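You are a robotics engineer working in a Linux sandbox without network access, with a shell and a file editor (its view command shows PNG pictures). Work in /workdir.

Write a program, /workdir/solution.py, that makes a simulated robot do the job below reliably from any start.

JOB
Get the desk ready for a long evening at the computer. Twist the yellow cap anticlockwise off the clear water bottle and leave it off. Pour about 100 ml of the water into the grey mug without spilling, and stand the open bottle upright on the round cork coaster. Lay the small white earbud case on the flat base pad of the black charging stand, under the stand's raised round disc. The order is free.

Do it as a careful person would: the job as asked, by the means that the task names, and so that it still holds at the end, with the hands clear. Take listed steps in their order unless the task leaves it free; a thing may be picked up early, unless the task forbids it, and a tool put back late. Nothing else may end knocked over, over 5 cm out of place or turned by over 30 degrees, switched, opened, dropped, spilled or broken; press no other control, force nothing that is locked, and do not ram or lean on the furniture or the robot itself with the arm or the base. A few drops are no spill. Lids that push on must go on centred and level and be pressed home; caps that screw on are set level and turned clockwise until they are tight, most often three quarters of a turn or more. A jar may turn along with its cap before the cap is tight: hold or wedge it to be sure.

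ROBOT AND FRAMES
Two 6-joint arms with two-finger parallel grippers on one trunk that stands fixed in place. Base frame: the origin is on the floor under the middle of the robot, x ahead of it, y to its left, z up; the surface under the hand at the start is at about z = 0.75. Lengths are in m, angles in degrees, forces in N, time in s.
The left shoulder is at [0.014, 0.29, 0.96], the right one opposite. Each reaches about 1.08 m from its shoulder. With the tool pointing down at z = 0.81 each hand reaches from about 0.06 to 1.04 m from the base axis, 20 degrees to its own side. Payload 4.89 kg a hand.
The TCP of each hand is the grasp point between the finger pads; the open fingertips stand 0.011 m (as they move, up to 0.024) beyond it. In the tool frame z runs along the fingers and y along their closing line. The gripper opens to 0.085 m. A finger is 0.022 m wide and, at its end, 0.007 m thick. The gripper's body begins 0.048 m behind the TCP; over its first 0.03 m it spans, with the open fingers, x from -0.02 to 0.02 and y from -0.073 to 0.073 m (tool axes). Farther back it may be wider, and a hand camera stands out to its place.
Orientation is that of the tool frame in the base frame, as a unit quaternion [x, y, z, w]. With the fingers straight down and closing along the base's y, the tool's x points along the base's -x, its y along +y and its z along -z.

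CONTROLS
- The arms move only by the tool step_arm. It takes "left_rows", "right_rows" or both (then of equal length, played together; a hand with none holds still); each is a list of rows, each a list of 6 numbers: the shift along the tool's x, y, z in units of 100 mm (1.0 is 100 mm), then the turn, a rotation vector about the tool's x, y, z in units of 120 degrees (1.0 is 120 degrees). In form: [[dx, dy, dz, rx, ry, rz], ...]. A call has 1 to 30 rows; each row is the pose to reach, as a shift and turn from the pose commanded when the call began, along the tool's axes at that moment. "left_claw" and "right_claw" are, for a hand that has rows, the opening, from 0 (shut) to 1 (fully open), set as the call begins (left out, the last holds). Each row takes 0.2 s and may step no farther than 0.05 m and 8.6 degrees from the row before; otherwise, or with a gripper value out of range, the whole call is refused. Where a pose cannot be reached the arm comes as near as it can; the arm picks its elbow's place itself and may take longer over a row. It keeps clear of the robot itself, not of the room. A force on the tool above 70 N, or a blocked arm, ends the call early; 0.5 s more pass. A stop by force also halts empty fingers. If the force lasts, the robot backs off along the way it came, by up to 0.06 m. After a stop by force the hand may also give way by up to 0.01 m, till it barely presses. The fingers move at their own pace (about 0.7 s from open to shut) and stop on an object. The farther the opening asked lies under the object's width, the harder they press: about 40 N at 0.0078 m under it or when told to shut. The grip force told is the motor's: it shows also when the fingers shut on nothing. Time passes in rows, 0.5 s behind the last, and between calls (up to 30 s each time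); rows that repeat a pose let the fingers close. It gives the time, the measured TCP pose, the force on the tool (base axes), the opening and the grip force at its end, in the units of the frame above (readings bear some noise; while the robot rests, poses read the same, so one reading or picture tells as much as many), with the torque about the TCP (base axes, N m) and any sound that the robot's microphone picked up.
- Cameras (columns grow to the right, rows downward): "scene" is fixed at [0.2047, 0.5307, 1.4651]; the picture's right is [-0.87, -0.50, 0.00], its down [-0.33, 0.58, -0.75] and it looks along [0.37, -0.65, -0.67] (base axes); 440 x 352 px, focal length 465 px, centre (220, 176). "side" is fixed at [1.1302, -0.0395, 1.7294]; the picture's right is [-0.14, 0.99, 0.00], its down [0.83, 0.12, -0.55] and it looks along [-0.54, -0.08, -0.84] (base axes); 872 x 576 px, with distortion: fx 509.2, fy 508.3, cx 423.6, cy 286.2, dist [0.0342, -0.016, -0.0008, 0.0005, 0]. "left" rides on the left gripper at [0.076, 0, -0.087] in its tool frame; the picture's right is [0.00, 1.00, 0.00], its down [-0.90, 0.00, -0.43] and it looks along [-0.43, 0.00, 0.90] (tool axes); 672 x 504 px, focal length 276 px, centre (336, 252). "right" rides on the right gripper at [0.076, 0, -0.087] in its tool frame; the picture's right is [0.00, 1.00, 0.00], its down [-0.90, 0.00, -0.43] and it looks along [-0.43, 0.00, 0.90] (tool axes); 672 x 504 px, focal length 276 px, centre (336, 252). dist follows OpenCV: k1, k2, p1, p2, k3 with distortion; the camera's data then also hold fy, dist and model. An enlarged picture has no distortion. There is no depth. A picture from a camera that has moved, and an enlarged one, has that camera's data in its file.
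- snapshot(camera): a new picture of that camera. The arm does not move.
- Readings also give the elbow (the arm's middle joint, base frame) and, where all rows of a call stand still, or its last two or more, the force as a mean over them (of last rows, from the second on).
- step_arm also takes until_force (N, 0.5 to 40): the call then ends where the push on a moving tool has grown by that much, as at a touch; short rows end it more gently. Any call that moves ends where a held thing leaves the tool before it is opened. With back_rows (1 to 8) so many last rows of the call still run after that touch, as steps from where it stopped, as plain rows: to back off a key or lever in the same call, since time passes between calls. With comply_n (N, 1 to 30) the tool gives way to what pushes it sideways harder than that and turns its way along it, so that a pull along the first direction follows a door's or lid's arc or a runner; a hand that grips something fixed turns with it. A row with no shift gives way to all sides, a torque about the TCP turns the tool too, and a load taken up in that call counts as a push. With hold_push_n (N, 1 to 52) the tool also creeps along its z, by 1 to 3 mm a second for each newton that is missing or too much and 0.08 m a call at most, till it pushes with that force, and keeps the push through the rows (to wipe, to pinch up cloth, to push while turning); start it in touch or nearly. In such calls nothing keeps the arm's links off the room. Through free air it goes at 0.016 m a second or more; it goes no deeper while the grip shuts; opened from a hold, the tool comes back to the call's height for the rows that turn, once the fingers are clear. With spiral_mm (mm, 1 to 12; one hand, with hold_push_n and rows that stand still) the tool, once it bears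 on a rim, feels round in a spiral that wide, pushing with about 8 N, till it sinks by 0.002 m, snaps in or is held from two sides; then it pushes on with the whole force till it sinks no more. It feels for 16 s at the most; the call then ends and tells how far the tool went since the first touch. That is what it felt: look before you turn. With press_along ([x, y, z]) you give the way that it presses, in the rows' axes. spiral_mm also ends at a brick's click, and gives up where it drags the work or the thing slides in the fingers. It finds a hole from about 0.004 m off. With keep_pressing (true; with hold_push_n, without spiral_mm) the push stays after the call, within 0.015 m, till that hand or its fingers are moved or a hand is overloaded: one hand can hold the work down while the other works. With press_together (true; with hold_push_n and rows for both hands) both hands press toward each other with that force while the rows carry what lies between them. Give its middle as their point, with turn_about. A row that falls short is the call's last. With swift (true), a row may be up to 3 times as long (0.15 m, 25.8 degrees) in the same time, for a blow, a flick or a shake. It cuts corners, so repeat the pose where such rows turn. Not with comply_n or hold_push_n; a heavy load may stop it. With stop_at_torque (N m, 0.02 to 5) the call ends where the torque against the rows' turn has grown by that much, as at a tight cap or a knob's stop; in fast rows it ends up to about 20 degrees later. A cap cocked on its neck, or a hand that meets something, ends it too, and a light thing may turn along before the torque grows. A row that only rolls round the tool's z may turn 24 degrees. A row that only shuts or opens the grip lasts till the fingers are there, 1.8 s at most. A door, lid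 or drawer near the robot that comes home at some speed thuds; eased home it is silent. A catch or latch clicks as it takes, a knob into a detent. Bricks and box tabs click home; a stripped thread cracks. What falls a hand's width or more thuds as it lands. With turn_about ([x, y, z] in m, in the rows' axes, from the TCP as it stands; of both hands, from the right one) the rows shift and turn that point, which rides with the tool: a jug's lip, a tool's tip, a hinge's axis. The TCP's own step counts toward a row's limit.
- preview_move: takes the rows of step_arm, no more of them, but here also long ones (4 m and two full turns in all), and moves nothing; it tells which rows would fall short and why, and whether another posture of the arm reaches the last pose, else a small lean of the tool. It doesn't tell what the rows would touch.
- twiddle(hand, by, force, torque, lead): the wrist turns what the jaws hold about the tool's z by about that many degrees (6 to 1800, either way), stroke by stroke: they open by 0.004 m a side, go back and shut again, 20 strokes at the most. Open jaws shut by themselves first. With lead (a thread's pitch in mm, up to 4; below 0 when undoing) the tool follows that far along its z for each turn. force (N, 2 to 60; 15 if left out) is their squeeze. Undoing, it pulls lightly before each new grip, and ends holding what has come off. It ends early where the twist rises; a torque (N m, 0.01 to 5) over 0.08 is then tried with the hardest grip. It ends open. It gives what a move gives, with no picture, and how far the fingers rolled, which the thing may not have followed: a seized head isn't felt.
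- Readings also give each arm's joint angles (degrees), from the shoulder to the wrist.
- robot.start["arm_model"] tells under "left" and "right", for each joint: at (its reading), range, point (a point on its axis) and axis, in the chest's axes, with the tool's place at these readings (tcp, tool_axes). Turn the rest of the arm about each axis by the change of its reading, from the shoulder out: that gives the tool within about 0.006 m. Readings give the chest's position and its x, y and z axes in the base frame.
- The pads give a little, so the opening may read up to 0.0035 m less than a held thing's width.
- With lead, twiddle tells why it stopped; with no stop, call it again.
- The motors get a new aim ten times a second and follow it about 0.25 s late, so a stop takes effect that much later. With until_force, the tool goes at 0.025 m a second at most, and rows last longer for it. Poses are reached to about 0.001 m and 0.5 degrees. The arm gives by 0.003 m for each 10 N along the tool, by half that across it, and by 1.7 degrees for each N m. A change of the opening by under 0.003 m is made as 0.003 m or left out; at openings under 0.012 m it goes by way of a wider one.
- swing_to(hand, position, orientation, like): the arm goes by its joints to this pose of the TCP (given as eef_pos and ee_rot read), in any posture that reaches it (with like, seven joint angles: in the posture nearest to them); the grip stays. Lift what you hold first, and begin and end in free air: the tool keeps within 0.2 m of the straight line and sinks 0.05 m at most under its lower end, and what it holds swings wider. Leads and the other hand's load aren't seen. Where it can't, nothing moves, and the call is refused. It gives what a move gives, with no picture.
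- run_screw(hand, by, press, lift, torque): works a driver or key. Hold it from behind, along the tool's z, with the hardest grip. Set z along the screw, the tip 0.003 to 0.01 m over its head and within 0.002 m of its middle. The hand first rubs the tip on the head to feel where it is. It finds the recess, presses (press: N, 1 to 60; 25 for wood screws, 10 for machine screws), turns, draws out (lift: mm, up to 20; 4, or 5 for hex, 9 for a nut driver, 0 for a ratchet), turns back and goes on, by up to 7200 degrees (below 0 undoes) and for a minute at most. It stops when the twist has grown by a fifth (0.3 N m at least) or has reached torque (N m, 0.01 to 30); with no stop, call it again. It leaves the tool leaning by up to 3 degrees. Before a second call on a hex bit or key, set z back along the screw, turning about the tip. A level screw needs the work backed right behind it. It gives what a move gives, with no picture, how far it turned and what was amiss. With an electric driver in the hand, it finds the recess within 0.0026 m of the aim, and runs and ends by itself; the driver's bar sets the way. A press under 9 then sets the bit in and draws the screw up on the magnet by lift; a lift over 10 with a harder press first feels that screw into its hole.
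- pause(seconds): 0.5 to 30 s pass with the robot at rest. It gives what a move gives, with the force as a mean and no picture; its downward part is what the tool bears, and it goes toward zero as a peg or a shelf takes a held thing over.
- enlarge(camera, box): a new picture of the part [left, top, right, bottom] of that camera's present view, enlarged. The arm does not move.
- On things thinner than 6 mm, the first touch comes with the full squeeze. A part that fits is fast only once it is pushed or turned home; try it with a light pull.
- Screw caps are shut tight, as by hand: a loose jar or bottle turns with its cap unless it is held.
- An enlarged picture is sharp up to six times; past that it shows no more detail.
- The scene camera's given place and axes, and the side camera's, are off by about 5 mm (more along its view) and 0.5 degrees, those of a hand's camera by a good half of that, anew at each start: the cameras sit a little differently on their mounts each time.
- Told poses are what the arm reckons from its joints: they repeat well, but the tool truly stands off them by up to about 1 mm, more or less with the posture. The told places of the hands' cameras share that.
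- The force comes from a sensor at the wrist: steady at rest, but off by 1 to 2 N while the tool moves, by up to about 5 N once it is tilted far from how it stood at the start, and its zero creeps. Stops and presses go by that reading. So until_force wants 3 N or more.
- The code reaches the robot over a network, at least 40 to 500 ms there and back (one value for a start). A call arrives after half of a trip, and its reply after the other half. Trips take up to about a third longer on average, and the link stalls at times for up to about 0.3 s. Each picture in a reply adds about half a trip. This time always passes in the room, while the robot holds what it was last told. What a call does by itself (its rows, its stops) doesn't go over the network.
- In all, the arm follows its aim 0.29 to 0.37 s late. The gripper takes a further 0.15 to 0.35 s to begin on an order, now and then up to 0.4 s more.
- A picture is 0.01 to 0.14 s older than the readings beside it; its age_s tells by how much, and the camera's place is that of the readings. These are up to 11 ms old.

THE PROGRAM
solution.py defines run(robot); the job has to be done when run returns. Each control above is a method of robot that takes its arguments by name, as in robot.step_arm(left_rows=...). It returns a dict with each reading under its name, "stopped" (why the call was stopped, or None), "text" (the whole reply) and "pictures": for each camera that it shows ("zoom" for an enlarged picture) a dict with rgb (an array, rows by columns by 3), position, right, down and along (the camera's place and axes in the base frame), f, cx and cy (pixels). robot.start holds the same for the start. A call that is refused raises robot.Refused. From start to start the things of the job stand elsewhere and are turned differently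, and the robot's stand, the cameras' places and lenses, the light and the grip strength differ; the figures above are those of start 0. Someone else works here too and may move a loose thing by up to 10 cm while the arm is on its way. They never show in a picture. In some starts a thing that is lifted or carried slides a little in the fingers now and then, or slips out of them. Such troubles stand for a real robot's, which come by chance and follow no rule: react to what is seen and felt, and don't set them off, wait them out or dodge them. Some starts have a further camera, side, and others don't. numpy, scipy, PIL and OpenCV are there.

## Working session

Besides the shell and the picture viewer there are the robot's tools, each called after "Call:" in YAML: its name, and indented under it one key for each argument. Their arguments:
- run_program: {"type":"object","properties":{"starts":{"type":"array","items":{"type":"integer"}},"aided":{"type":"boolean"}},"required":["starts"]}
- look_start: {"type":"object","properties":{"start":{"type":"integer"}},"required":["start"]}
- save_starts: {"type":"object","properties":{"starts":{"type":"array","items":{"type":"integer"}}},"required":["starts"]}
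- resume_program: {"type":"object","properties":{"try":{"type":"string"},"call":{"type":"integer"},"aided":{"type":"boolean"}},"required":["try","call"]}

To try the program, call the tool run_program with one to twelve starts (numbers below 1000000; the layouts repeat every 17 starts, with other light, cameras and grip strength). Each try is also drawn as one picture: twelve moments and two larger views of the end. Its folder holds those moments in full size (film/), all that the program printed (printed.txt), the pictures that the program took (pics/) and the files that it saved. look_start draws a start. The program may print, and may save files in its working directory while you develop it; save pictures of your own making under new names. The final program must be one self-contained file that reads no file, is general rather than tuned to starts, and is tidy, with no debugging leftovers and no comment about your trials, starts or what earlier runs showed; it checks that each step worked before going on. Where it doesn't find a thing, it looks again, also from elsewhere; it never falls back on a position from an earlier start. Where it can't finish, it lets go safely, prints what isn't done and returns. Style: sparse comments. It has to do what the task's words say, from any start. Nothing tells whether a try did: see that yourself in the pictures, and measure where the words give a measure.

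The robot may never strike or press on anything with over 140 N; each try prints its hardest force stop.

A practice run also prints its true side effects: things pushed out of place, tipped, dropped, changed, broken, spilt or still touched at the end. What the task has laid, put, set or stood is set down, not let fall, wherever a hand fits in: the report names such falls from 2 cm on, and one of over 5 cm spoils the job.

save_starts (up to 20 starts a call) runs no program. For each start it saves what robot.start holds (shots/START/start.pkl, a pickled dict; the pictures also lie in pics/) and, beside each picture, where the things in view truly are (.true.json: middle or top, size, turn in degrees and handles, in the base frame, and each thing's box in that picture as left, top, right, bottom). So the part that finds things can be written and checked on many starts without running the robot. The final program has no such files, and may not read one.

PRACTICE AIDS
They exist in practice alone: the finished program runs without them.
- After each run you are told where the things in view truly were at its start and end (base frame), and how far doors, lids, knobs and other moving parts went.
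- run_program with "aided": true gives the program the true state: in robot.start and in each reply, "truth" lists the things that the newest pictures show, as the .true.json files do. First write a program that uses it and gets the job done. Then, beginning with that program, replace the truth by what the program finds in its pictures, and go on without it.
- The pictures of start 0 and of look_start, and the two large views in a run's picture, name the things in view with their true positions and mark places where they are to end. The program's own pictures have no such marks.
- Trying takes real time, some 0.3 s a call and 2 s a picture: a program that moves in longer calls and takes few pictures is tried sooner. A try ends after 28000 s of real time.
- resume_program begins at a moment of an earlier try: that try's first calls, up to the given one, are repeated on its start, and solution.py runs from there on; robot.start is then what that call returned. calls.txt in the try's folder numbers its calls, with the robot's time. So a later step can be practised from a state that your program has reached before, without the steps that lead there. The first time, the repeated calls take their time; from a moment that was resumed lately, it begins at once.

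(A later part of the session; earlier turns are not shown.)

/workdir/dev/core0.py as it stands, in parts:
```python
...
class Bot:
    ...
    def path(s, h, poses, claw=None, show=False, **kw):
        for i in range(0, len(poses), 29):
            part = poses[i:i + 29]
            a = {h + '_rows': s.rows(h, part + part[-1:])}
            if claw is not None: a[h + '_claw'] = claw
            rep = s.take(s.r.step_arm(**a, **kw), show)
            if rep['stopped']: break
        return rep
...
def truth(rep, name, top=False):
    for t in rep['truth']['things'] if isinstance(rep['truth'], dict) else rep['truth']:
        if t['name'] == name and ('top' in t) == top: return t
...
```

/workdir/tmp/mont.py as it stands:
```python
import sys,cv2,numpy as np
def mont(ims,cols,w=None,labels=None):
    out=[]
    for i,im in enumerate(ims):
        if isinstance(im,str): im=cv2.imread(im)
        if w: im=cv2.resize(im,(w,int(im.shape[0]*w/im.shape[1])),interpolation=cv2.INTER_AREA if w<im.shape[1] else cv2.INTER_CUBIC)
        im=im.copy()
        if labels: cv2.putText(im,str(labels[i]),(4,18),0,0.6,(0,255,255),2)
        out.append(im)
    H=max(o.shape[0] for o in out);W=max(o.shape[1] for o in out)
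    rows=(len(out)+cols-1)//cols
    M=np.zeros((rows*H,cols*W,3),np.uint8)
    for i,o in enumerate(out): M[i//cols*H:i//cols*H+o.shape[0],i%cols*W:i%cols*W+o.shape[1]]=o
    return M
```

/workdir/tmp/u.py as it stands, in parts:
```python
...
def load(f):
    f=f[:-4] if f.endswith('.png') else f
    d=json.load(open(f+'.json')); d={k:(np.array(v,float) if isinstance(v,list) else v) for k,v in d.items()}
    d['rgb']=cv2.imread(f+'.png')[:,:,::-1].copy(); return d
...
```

View /workdir/tmp/a.png

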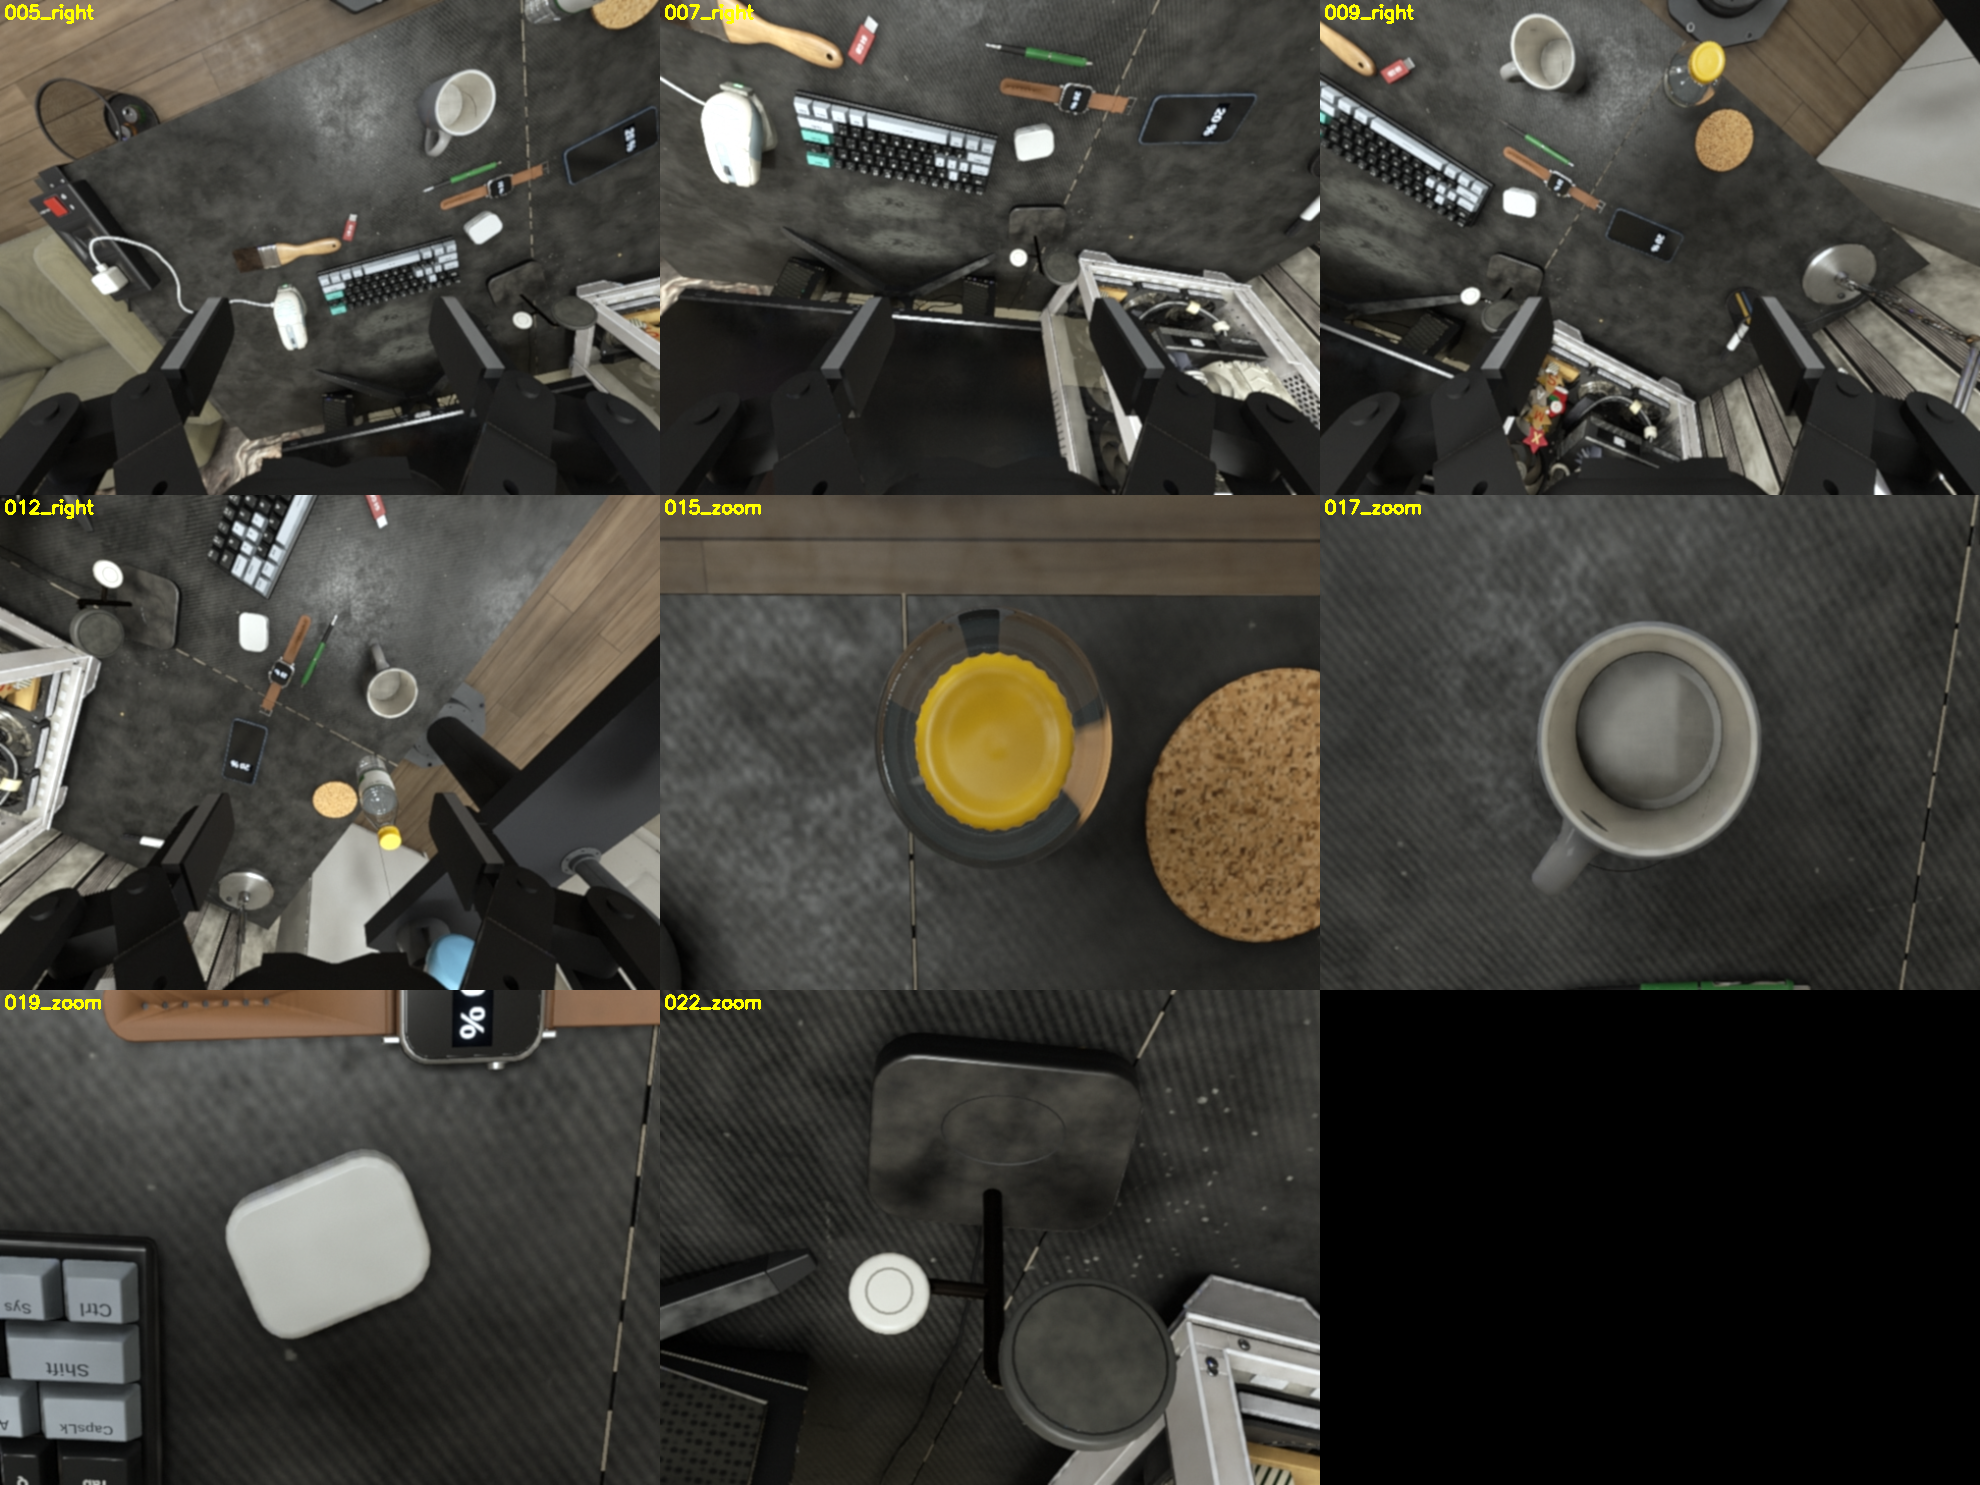

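```bash
cd /workdir/dev && cat > p0_base.py <<'E'
"""Open the water bottle, pour 100 ml into the mug, stand the bottle on the coaster
and lay the earbud case on the charging stand.

The left hand holds the bottle. The right hand does the rest, and its camera does the looking.
"""
import math

import cv2
import numpy as np
from scipy.optimize import least_squares
from scipy.spatial.transform import Rotation

DESK = 0.75
UP = np.array([0.0, 0.0, 1.0])

# Sizes of the things; heights count from their feet.
BOTTLE_R, BOTTLE_H, NECK_R, RING_H = 0.032, 0.213, 0.012, 0.2005
CAP_R, CAP_H, CAP_TOP = 0.016, 0.013, 0.216
MUG_R, MUG_H, MUG_FLOOR = 0.039, 0.095, 0.006
COASTER_R, COASTER_H = 0.05, 0.006
CASE_L, CASE_W, CASE_H = 0.058, 0.044, 0.026
PAD_H = 0.017
# The stand's frame: origin in the middle of the pad, x towards the stem.
PUCK, PUCK_R = np.array([0.013, -0.0415, 0.0826]), 0.014
DISC, DISC_R = np.array([0.004, 0.029, 0.1133]), 0.030


class Stuck(Exception):
    pass


# ---------------------------------------------------------------- geometry

def unit(v):
    return np.asarray(v, float) / np.linalg.norm(v)


def heading(deg):
    a = np.radians(deg)
    return np.stack([np.cos(a), np.sin(a), 0 * a], -1)


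def bearing(v):
    return math.degrees(math.atan2(v[1], v[0]))


def wrap(deg, period=360):
    return (deg + period / 2) % period - period / 2


def spin(deg):
    return np.column_stack([heading(deg), heading(deg + 90), UP])


def at(xy, height=0.0):
    return np.array([xy[0], xy[1], DESK + height])


def apart(a, b):
    return math.hypot(a[0] - b[0], a[1] - b[1])


def aim(yaw, dip, roll=0.0):
    """Tool axes with the fingers along yaw, dip degrees below level; at roll 0 the camera is on top."""
    z = heading(yaw) * math.cos(math.radians(dip)) - UP * math.sin(math.radians(dip))
    y = heading(yaw - 90)
    return np.column_stack([np.cross(y, z), y, z]) @ spin(roll)


def down(yaw):
    return aim(yaw, 90, 180)


def rounded(length, width, corner, n):
    """Points and outward normals round a rectangle with round corners."""
    a = np.linspace(0, 90, 8)
    signs = ((1, 1), (-1, 1), (-1, -1), (1, -1))
    line = np.vstack([heading(a + 90 * k) * corner + [sx * (length / 2 - corner), sy * (width / 2 - corner), 0]
                      for k, (sx, sy) in enumerate(signs)])
    normal = np.vstack([heading(a + 90 * k) for k in range(4)])
    line, normal = np.vstack([line, line[:1]]), np.vstack([normal, normal[:1]])
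    s = np.r_[0, np.cumsum(np.linalg.norm(np.diff(line, axis=0), axis=1) + 1e-9)]
    t = np.linspace(0, s[-1], n, endpoint=False)
    return tuple(np.column_stack([np.interp(t, s, c) for c in part.T]) for part in (line, normal))


def circle(radius, n):
    normal = heading(np.arange(n) * 360 / n)
    return normal * radius, normal

E
cat > p1_vision.py <<'E'

# ---------------------------------------------------------------- pictures

EYE = np.array([0.076, 0.0, -0.087])
EYE_AXES = np.array([[0, 1, 0], [-0.9017, 0, -0.4323], [-0.4323, 0, 0.9017]]).T
FRAME, FOCAL = (672, 504), 275.8
# The hand's own fingers and body in its camera's picture.
OWN_HAND = np.array([[0, 385], [140, 350], [195, 288], [255, 288], [245, 370], [245, 430], [427, 430],
                     [427, 370], [417, 288], [477, 288], [532, 350], [672, 385], [672, 504], [0, 504]])


class View:
    def __init__(self, picture, mount=np.zeros(6), tint=np.ones(3)):
        axes = np.column_stack([picture[k] for k in ('right', 'down', 'along')])
        self.eye = picture['position'] + axes @ mount[:3]
        self.axes = axes @ Rotation.from_rotvec(mount[3:]).as_matrix()
        self.f = picture['f']
        self.centre = np.array([picture['cx'], picture['cy']]) - 0.5
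        self.rgb = picture['rgb'].astype(np.float32) / tint.astype(np.float32)
        self.seen = np.ones(self.rgb.shape[:2], np.float32)
        hand = (OWN_HAND - np.array(FRAME) / 2) * self.f / FOCAL + self.centre
        cv2.fillPoly(self.seen, [hand.astype(np.int32)], 0)
        self.channels = {}

    def pixel(self, points):
        c = (np.asarray(points) - self.eye) @ self.axes
        return c[..., :2] / np.maximum(c[..., 2:], 1e-3) * self.f + self.centre

    def ray(self, pixels):
        u = (np.asarray(pixels) - self.centre) / self.f
        return np.concatenate([u, np.ones_like(u[..., :1])], -1) @ self.axes.T

    def channel(self, name):
        if name not in self.channels:
            r, g, b = cv2.split(cv2.GaussianBlur(self.rgb, (0, 0), 0.7) + 8)
            top, low = np.maximum(np.maximum(r, g), b), np.minimum(np.minimum(r, g), b)
            hue = (g - b) / np.maximum(r - b, 4)
            self.channels[name] = {
                'light': lambda: np.log((r + g + b) / 3),
                'white': lambda: np.clip(2 * low - top, 0, 255) / 128,
                'yellow': lambda: np.clip((np.minimum(r, g) - b) / top * 3 - 0.4, 0, 1) * np.clip(hue * 8 - 4.9, 0, 1),
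                'cork': lambda: np.clip((r - b) / 70, 0, 1),
                'blue': lambda: np.log(b / r),
            }[name]().astype(np.float32)
        return self.channels[name]

    def read(self, image, pixels):
        """Values of an image at rows by columns of pixels; NaN where they are not seen."""
        image = self.channel(image) if isinstance(image, str) else image
        u = pixels.astype(np.float32)
        values = cv2.remap(image, u, None, cv2.INTER_LINEAR)
        values[cv2.remap(self.seen, u, None, cv2.INTER_LINEAR) < 0.99] = np.nan
        return values

    def sample(self, image, points):
        return self.read(image, self.pixel(points))


def grid(x0, x1, y0, y1, step, height=0.0):
    x, y = np.meshgrid(np.arange(x0, x1, step), np.arange(y0, y1, step), indexing='ij')
    return np.stack([x, y, np.full_like(x, DESK + height)], -1)


def desk_tint(pictures):
    """Colour cast of the camera, taking the dark desk top as grey."""
    points = grid(0.5, 0.9, -0.4, 0.3, 0.005)
    views = [View(p) for p in pictures]
    colours = np.vstack([v.sample(v.rgb, points).reshape(-1, 3) for v in views])
    colours = colours[np.isfinite(colours[:, 0]) & (colours.min(1) > 20)]
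    return np.median(colours / colours.mean(1, keepdims=True), axis=0)


def calibrate(pictures):
    """How the hand's camera sits on its mount, from features seen in several pictures."""
    sift = cv2.SIFT_create(contrastThreshold=0.012)
    found = []
    for p in pictures:
        grey = (np.sqrt(cv2.cvtColor(p['rgb'], cv2.COLOR_RGB2GRAY) / 255) * 255).astype(np.uint8)
        points, codes = sift.detectAndCompute(grey, View(p).seen.astype(np.uint8))
        found.append((np.array([k.pt for k in points]) - 0.25, codes))
    pairs = []
    for i in range(len(pictures)):
        for j in range(i):
            if min(len(found[i][0]), len(found[j][0])) < 2:
                continue
            matches = cv2.BFMatcher().knnMatch(found[i][1], found[j][1], k=2)
            good = [(m.queryIdx, m.trainIdx) for m, n in matches if m.distance < 0.8 * n.distance]
            if good:
                a, b = np.array(good).T
                pairs.append((i, j, found[i][0][a], found[j][0][b]))
    bare = [dict(p, rgb=p['rgb'][:1, :1]) for p in pictures]

    def meet(mount):
        views = [View(p, mount) for p in bare]
        gaps, heights = [], []
        for i, j, a, b in pairs:
            ra, rb, base = views[i].ray(a), views[j].ray(b), views[j].eye - views[i].eye
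            n = np.cross(ra, rb)
            nn = (n * n).sum(1) + 1e-12
            gaps.append(n @ base / np.sqrt(nn))
            heights.append(views[i].eye[2] + ra[:, 2] * (np.cross(base, rb) * n).sum(1) / nn - DESK)
        return np.concatenate(gaps), np.concatenate(heights)

    mount = np.zeros(6)
    if not pairs:
        return mount
    spread = np.array([0.003] * 3 + [math.radians(0.3)] * 3)
    for gate, level in ((0.012, None), (0.003, None), (0.002, 0.006), (0.002, 0.003)):
        gaps, heights = meet(mount)
        use = (np.abs(gaps) < gate) & (heights > -0.03) & (heights < 0.25)
        if use.sum() < 40:
            return np.zeros(6)
        flat = np.zeros_like(use)
        if level:
            tries = np.arange(-0.008, 0.0081, 0.0005)
            top = max(tries, key=lambda h: (use & (np.abs(heights - h) < 0.0015)).sum())
            flat = use & (np.abs(heights - top) < level)

        def misfit(x):
            gaps, heights = meet(x * spread)
            return np.r_[gaps[use] / 0.0008, heights[flat] / 0.002, x]

        mount = least_squares(misfit, mount / spread, loss='soft_l1', diff_step=1e-3, x_scale=1.0).x * spread
    return mount


def search(view, channel, outline, height, inside, outside, area, yaws=(0,), step=0.002):
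    """Places (score, x, y, yaw) where the channel is high inside the outline and low all round it."""
    points = grid(*area, step, height)
    flat = view.sample(channel, points)
    rows, cols = flat.shape
    pad = int((np.abs(outline[0]).max() * 1.5 + outside) / step) + 2
    flat = np.pad(cv2.blur(np.nan_to_num(flat), (2, 2), anchor=(0, 0)) * 0 + flat, pad, constant_values=np.nan)

    def shifted(offset):
        i, j = pad + np.round(offset[:2] / step).astype(int)
        return flat[i:i + rows, j:j + cols]

    scores = []
    for yaw in yaws:
        edge, normal = (part @ spin(yaw).T for part in outline)
        steps = np.nan_to_num([shifted(p - inside * n) - shifted(p + outside * n) for p, n in zip(edge, normal)])
        scores.append(np.sort(steps, axis=0)[len(edge) // 8:len(edge) // 2].mean(0))
    best, turn = np.max(scores, axis=0), np.argmax(scores, axis=0)
    places = []
    for _ in range(3):
        i, j = np.unravel_index(best.argmax(), best.shape)
        places.append((best[i, j], *points[i, j, :2], yaws[turn[i, j]]))
        best[np.linalg.norm(points - points[i, j], axis=-1) < 0.03] = -1
    return places


def fit_edges(view, parts, place, reach=0.005, turns=False):
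    """Refines a place (x, y, yaw). Each part is (channel, points, outward directions, tangents).

    Returns the place and the share of the points that lie on an edge falling outwards."""
    points, outward, tangent = (np.vstack([part[k] for part in parts]) for k in (1, 2, 3))
    owner = np.concatenate([[k] * len(part[1]) for k, part in enumerate(parts)])
    scale = view.f / np.linalg.norm(at(place, points[:, 2].mean()) - view.eye)
    x = np.r_[place, 0.0]
    free = np.array([1, 1, turns, 1], bool)

    def pixels(x, shift=0):
        return view.pixel((points + outward * x[3] + shift) @ spin(x[2]).T + at(x))

    for width in (reach, reach / 2, reach / 3):
        here = pixels(x)
        normal = (pixels(x, tangent * 1e-4) - here)[:, ::-1] * [1, -1]
        normal /= np.linalg.norm(normal, axis=1, keepdims=True) + 1e-12
        normal *= np.sign(((pixels(x, outward * 1e-4) - here) * normal).sum(1, keepdims=True))
        offsets = np.linspace(-1, 1, 41) * max(width * scale, 2.5)
        lines = here[:, None] + offsets[None, :, None] * normal[:, None]
        values = np.zeros(lines.shape[:2], np.float32)
        for k, part in enumerate(parts):
            values[owner == k] = view.read(part[0], lines[owner == k])
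        fall = np.nan_to_num(values[:, :-4] - values[:, 4:])
        target = lines[np.arange(len(lines)), fall.argmax(1) + 2]
        strong = fall.max(1) > 0.012
        if strong.sum() < 8:
            return np.asarray(place, float), 0.0

        def misfit(change):
            y = x.copy()
            y[free] += change
            return np.r_[(((pixels(y) - target) * normal).sum(1) / scale)[strong], y[3]] * 1000

        fit = least_squares(misfit, np.zeros(free.sum()), loss='cauchy', f_scale=0.6,
                            x_scale=np.array([0.001, 0.001, 1, 0.001])[free])
        x[free] += fit.x
    close = (np.abs(fit.fun[:-1]) < max(1.0, 700 / scale)).sum() / len(points)
    return x[:3], close if abs(x[3]) < 0.003 else 0.0


def level_part(channel, outline, height):
    return channel, outline[0] + height * UP, outline[1], np.cross(UP, outline[1])


# channel, outline, height, inner and outer margin, least contrast
LOOKS = {
    'bottle': ('yellow', lambda n: circle(CAP_R, n), CAP_TOP - 0.004, 0.006, 0.014, 0.3),
    'cap': ('yellow', lambda n: circle(CAP_R, n), CAP_H - 0.003, 0.006, 0.008, 0.3),
    'neck': ('yellow', lambda n: circle(CAP_R, n), RING_H, 0.001, 0.006, 0.1),
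    'mug': ('light', lambda n: circle(MUG_R - 0.0005, n), MUG_H - 0.001, 0.002, 0.005, 0.15),
    'coaster': ('cork', lambda n: circle(COASTER_R, n), COASTER_H - 0.001, 0.006, 0.006, 0.3),
    'case': ('white', lambda n: rounded(CASE_L - 0.001, CASE_W - 0.001, 0.012, n), CASE_H - 0.003, 0.005, 0.009, 0.4),
    'puck': ('white', lambda n: circle(PUCK_R, n), PAD_H + PUCK[2], 0.009, 0.012, 0.4),
}
WORK_AREA = (0.34, 1.14, -0.7, 0.6)


def spot(view, name, near=None, radius=0.15, raised=0.0):
    """Candidates (score, x, y, yaw) for a thing in one view, the best first."""
    channel, outline, height, inside, outside, least = LOOKS[name]
    area = WORK_AREA if near is None else (near[0] - radius, near[0] + radius, near[1] - radius, near[1] + radius)
    yaws = range(-90, 90, 15) if name == 'case' else (0,)
    places = search(view, channel, outline(16), height + raised, inside, outside, area, yaws,
                    0.002 if near is None else 0.0015)
    return [p for p in places if p[0] > least]


def agree(views, name):
    """The place (x, y, yaw) on which most views agree, or None."""
    found = [(k, p) for k, view in enumerate(views) for p in spot(view, name)]
    groups = [[p for j, p in found if apart(p[1:], seed[1:]) < 0.015] for _, seed in found]
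    groups = [np.array(g) for g in groups if len(g) > 1]
    if not groups:
        return None
    best = max(groups, key=lambda g: g[:, 0].sum())
    return np.r_[np.median(best[:, 1:3], axis=0), best[best[:, 0].argmax(), 3]]


def measure(view, name, near, radius=0.15, raised=0.0):
    """The exact place (x, y, yaw) of a thing in a close view, or None."""
    channel, outline, height = LOOKS[name][:3]
    for _, *place in spot(view, name, near, radius, raised):
        place, share = fit_edges(view, [level_part(channel, outline(64), height + raised)], place, turns=name == 'case')
        if share > 0.55:
            return place
    return None


def stand_parts():
    edge, normal = rounded(0.093, 0.111, 0.02, 140)
    front = normal[:, 0] < -0.45
    edge, normal = edge[front] + [0.0135, 0, 0], normal[front]
    facing = aim(180, -30)
    ring, out = (part @ facing.T for part in circle(PUCK_R, 28))
    stem = np.linspace([0.04, 0, PAD_H + 0.004], [0.04, 0, PAD_H + 0.05], 10)
    side = np.tile([0.0, 1, 0], (10, 1))
    return [level_part('light', (edge, normal), PAD_H - 0.001),
            ('white', ring + PUCK + PAD_H * UP, out, np.cross(facing[:, 2], out)),
            ('light', np.vstack([stem + 0.0042 * side, stem - 0.0042 * side]), np.vstack([-side, side]),
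             np.tile(UP, (20, 1)))]


def measure_stand(view, near):
    """The pad's place (x, y, yaw): its white puck gives a first fix, the base's black front the turn."""
    parts = stand_parts()
    _, edge, normal, _ = parts[0]
    stem = np.linspace([0.04, 0, PAD_H + 0.008], [0.04, 0, PAD_H + 0.05], 12)
    dark = np.vstack([edge - 0.007 * UP, stem])
    light = np.vstack([edge - 0.005 * normal, stem + [0, 0.009, 0]])
    for _, x, y, _ in spot(view, 'puck', near):
        places = [np.r_[(np.array([x, y, 0]) - spin(yaw) @ PUCK)[:2], yaw] for yaw in range(-60, 61, 2)]

        def contrast(place):
            values = view.sample('light', np.array([light, dark]) @ spin(place[2]).T + at(place))
            return np.clip(np.nan_to_num(values[0] - values[1]), -1, 0.7).mean()

        place = max(places, key=contrast)
        if contrast(place) > 0.25:
            place, share = fit_edges(view, parts, place, turns=True)
            if share > 0.55:
                return place
    return None


def handle_bearing(views, mug):
    """Direction of the mug's handle: a pale bar beside the rim in every view. None if unclear."""
    yaws = np.arange(0, 360, 3)
    reach = np.linspace(0.046, 0.068, 8)
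    height = np.interp(reach, [0.046, 0.056, 0.068], [0.078, 0.077, 0.067])
    bar = at(mug) + heading(yaws)[:, None] * reach[:, None] + height[:, None] * UP
    side = heading(yaws + 90)[:, None] * 0.013
    scores = []
    for view in views:
        middle, left, right = (view.sample('light', bar + k * side) for k in (0, 1, -1))
        scores.append(np.clip(np.nan_to_num(middle - np.maximum(left, right)), -0.1, 0.3).mean(1))
    score = np.mean(scores, axis=0)
    best = yaws[score.argmax()]
    rival = score[np.abs(wrap(yaws - best)) > 25].max()
    return float(best) if score.max() > max(rival, 0) + 0.04 else None

E
cat > /workdir/tmp/t1.py <<'E'
import sys; sys.path.insert(0,'/workdir/tmp')
from u import load, mont, glob, json
import time
exec(open('/workdir/dev/p0_base.py').read()+open('/workdir/dev/p1_vision.py').read())
np.set_printoptions(suppress=True,precision=1,linewidth=200)
for R in sorted(glob.glob('/workdir/runs/008_*')):
    T=json.load(open(R+'/truth.json'))
    pics=[load(f) for f in sorted(glob.glob(R+'/pics/*_right.png'))[1:]]
    Z=[load(f) for f in sorted(glob.glob(R+'/pics/*_zoom.png'))]
    t=time.time(); m=calibrate(pics); tint=desk_tint(pics); t1=time.time()-t
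    V=[View(p,m,tint) for p in pics]
    tr={'bottle':np.r_[T['lid']['centre'][:2],0],'mug':np.r_[(np.array(T['mug']['centre'])-0.019*heading(T['mug']['yaw']))[:2],0],'coaster':np.r_[T['coaster_top']['top'][:2],0],'case':np.r_[T['earbud case']['centre'][:2],T['earbud case']['yaw']]}
    pad=np.array(T['charging stand base pad_top']['top']); tr['puck']=np.r_[(pad+spin(11)@PUCK)[:2],0]; tr['stand']=np.r_[pad[:2],11]
    def err(n,p): return None if p is None else np.r_[(p[:2]-tr[n][:2])*1000,wrap(p[2]-tr[n][2],180)][:3 if n in('case','stand') else 2]
    print(R[-8:],m[:3]*1000,np.degrees(m[3:]).round(2).tolist(),tint.round(2).tolist(),round(t1,1))
    t=time.time();A={n:agree(V,n) for n in ('bottle','mug','coaster','case','puck')}
    print('   survey',*[f'{n} {err(n,p)}' for n,p in A.items()],round(time.time()-t,1))
    for mm in (m,np.zeros(6)):
        ZV=[View(p,mm,tint) for p in Z]
        print('   close ',*[f'{n} {err(n,measure(v,n,tr[n]))}' for n,v in zip(('bottle','mug','case'),ZV)],'stand',err('stand',measure_stand(ZV[3],tr['puck'])))
    h=handle_bearing(V+[View(Z[1],m,tint)],tr['mug']); print('   handle',h and wrap(h-T['mug']['yaw']))
E
python3 /workdir/tmp/t1.py
```

```text
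tart1000 [ 0.4 -1.   1.6] [0.18, 0.21, -0.0] [0.9800000190734863, 1.0299999713897705, 0.9900000095367432] 0.5
   survey bottle [-3.  0.] mug [-1.6  0.8] coaster [-1.  2.] case [217. 206.  -1.] puck [2.3 2.3] 2.8
   close  bottle [-0.9  1.1] mug [-0.8  1.2] case [-0.1  0.6  0. ] stand [2.3 1.5 0.1]
   close  bottle [0.1 0. ] mug [ 0.5 -0.2] case [ 1.5 -1.1 -0. ] stand [ 5.4 -0.5  0.5]
   handle 4.0
_start17 [-1.8 -3.3 -2.1] [-0.09, 0.17, -0.2] [1.0700000524520874, 1.0199999809265137, 0.9100000262260437] 0.8
   survey bottle None mug None coaster [0. 0.] case [204.  42. -20.] puck [2.3 0.3] 2.7
   close  bottle [-1.2 -0.5] mug [-0.8  0.5] case [-1.2 -0.4  0.1] stand [ 1.7 -0.4 -0.1]
   close  bottle [2.3 1. ] mug [2.6 1.8] case [ 2.   0.7 -0.2] stand [ 5.3  0.8 -0.3]
   handle 0.0
_start19 [-1.1 -1.4 -1.2] [0.07, 0.27, -0.04] [1.0399999618530273, 1.0099999904632568, 0.9399999976158142] 0.7
   survey bottle [ 1. -9.] mug [ 0.4 -3.2] coaster [ 0. -2.] case [-1.  0.  3.] puck [0.3 0.3] 2.7
   close  bottle [-0.2 -1.5] mug [-0.1 -3.1] case [-1.2 -1.1 -0.3] stand [ 2.  -1.5  0.5]
   close  bottle [ 1.8 -1.3] mug [ 2.  -3.3] case [ 0.9 -1.5 -0.5] stand [ 4.9 -1.1  0.4]
   handle -1.0
_start20 [-1.4 -3.2  6.3] [-0.13, 0.19, 0.06] [1.0199999809265137, 1.0199999809265137, 0.9599999785423279] 0.6
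   survey bottle [ 3. -7.] mug [ 1.  -1.7] coaster [0. 0.] case [-1. -2.  8.] puck [ 1.3 -1.7] 3.1
   close  bottle [-1.  -1.4] mug [-0.4 -2.1] case [-0.5 -1.5  0.1] stand [ 1.6 -1.2  0.1]
   close  bottle [-1.4 -0.7] mug [-0.5 -1.7] case [ 0.  -1.3 -0.4] stand [ 3.9 -1.6  1.6]
   handle -1.0
_start22 [-2.8 -0.7  4.7] [-0.21, 0.25, 0.14] [1.0499999523162842, 1.0099999904632568, 0.9300000071525574] 0.6
   survey bottle [-5. -3.] mug [-0.3 -1. ] coaster [ 1. -2.] case [ 0. -3.  0.] puck [ 2.3 -1.7] 2.6
   close  bottle [ 0.6 -1.9] mug [-0.2 -0.8] case [ 0.4 -2.3 -0.1] stand [ 2.8 -1.8 -0.2]
   close  bottle [-1.6 -0.1] mug [-2.5  0.6] case [-1.4 -1.3  0.1] stand [ 0.3 -1.4  0.3]
   handle 5.0
_start24 [-1.1  2.1  0.9] [-0.38, -0.01, -0.27] [1.100000023841858, 1.0099999904632568, 0.8799999952316284] 0.7
   survey bottle [  2. -11.] mug [-3.3  0.1] coaster [-2.  0.] case [304. -59.  11.] puck [1.3 4.3] 2.6
   close  bottle [-2.  -1.2] mug [-2.3  0.2] case [-3.3 -0.3 -0.2] stand [ 0.  -0.5  0.1]
   close  bottle [-5.7  0.5] mug [-6.5  1.9] case [-7.9  1.3 -0.5] stand [-7.6  5.3 -0.9]
   handle 4.0
_start26 [0.4 1.  0.8] [0.09, -0.02, 0.03] [1.059999942779541, 1.0099999904632568, 0.9300000071525574] 0.6
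   survey bottle [-4. -1.] mug [-2.  2.] coaster [0. 2.] case [296.  77.  29.] puck [ 98.3 436.3] 2.6
   close  bottle [-1.3  0.9] mug [-2.1  1.2] case [-1.2  0.8  0.5] stand [ 1.6  1.4 -0. ]
   close  bottle [-2.2  0.6] mug [-2.8  0.9] case [-1.7  0.4  0.8] stand [ 1.2  1.1 -0. ]
   handle 0.0
_start27 [ 1.1  0.3 -5.3] [-0.06, 0.24, -0.03] [1.0700000524520874, 1.0299999713897705, 0.9100000262260437] 0.6
   survey bottle [ -5. -10.] mug [ 45.7 661.7] coaster [ 0. -1.] case [0. 1. 7.] puck [0.3 2.3] 2.7
   close  bottle [-0.4 -0.7] mug [ 0.2 -2.2] case [-1.1 -0.3 -0.6] stand [ 1.7 -0.8 -0.2]
   close  bottle [  2.2 -10.5] mug [ 1.6 -4.4] case [ 0.4 -3.4 -1.7] stand [ 1.8 -2.8 -0.8]
   handle -2.0
_start33 [-0.2 -1.5  4.8] [-0.07, -0.07, 0.1] [1.090000033378601, 1.0099999904632568, 0.8999999761581421] 0.7
   survey bottle [-4. -2.] mug [-1.  2.] coaster [1. 1.] case [ -1.   1. -10.] puck [2.3 2.3] 3.0
   close  bottle [-0.8  1. ] mug [-1.3  1.5] case [-1.3  0.8 -0.2] stand [ 1.6  1.4 -0.2]
   close  bottle [-1.7  1.2] mug [-2.   1.9] case [-1.6  1.3 -0.2] stand [2.4 1.3 0.6]
   handle 0.0
```

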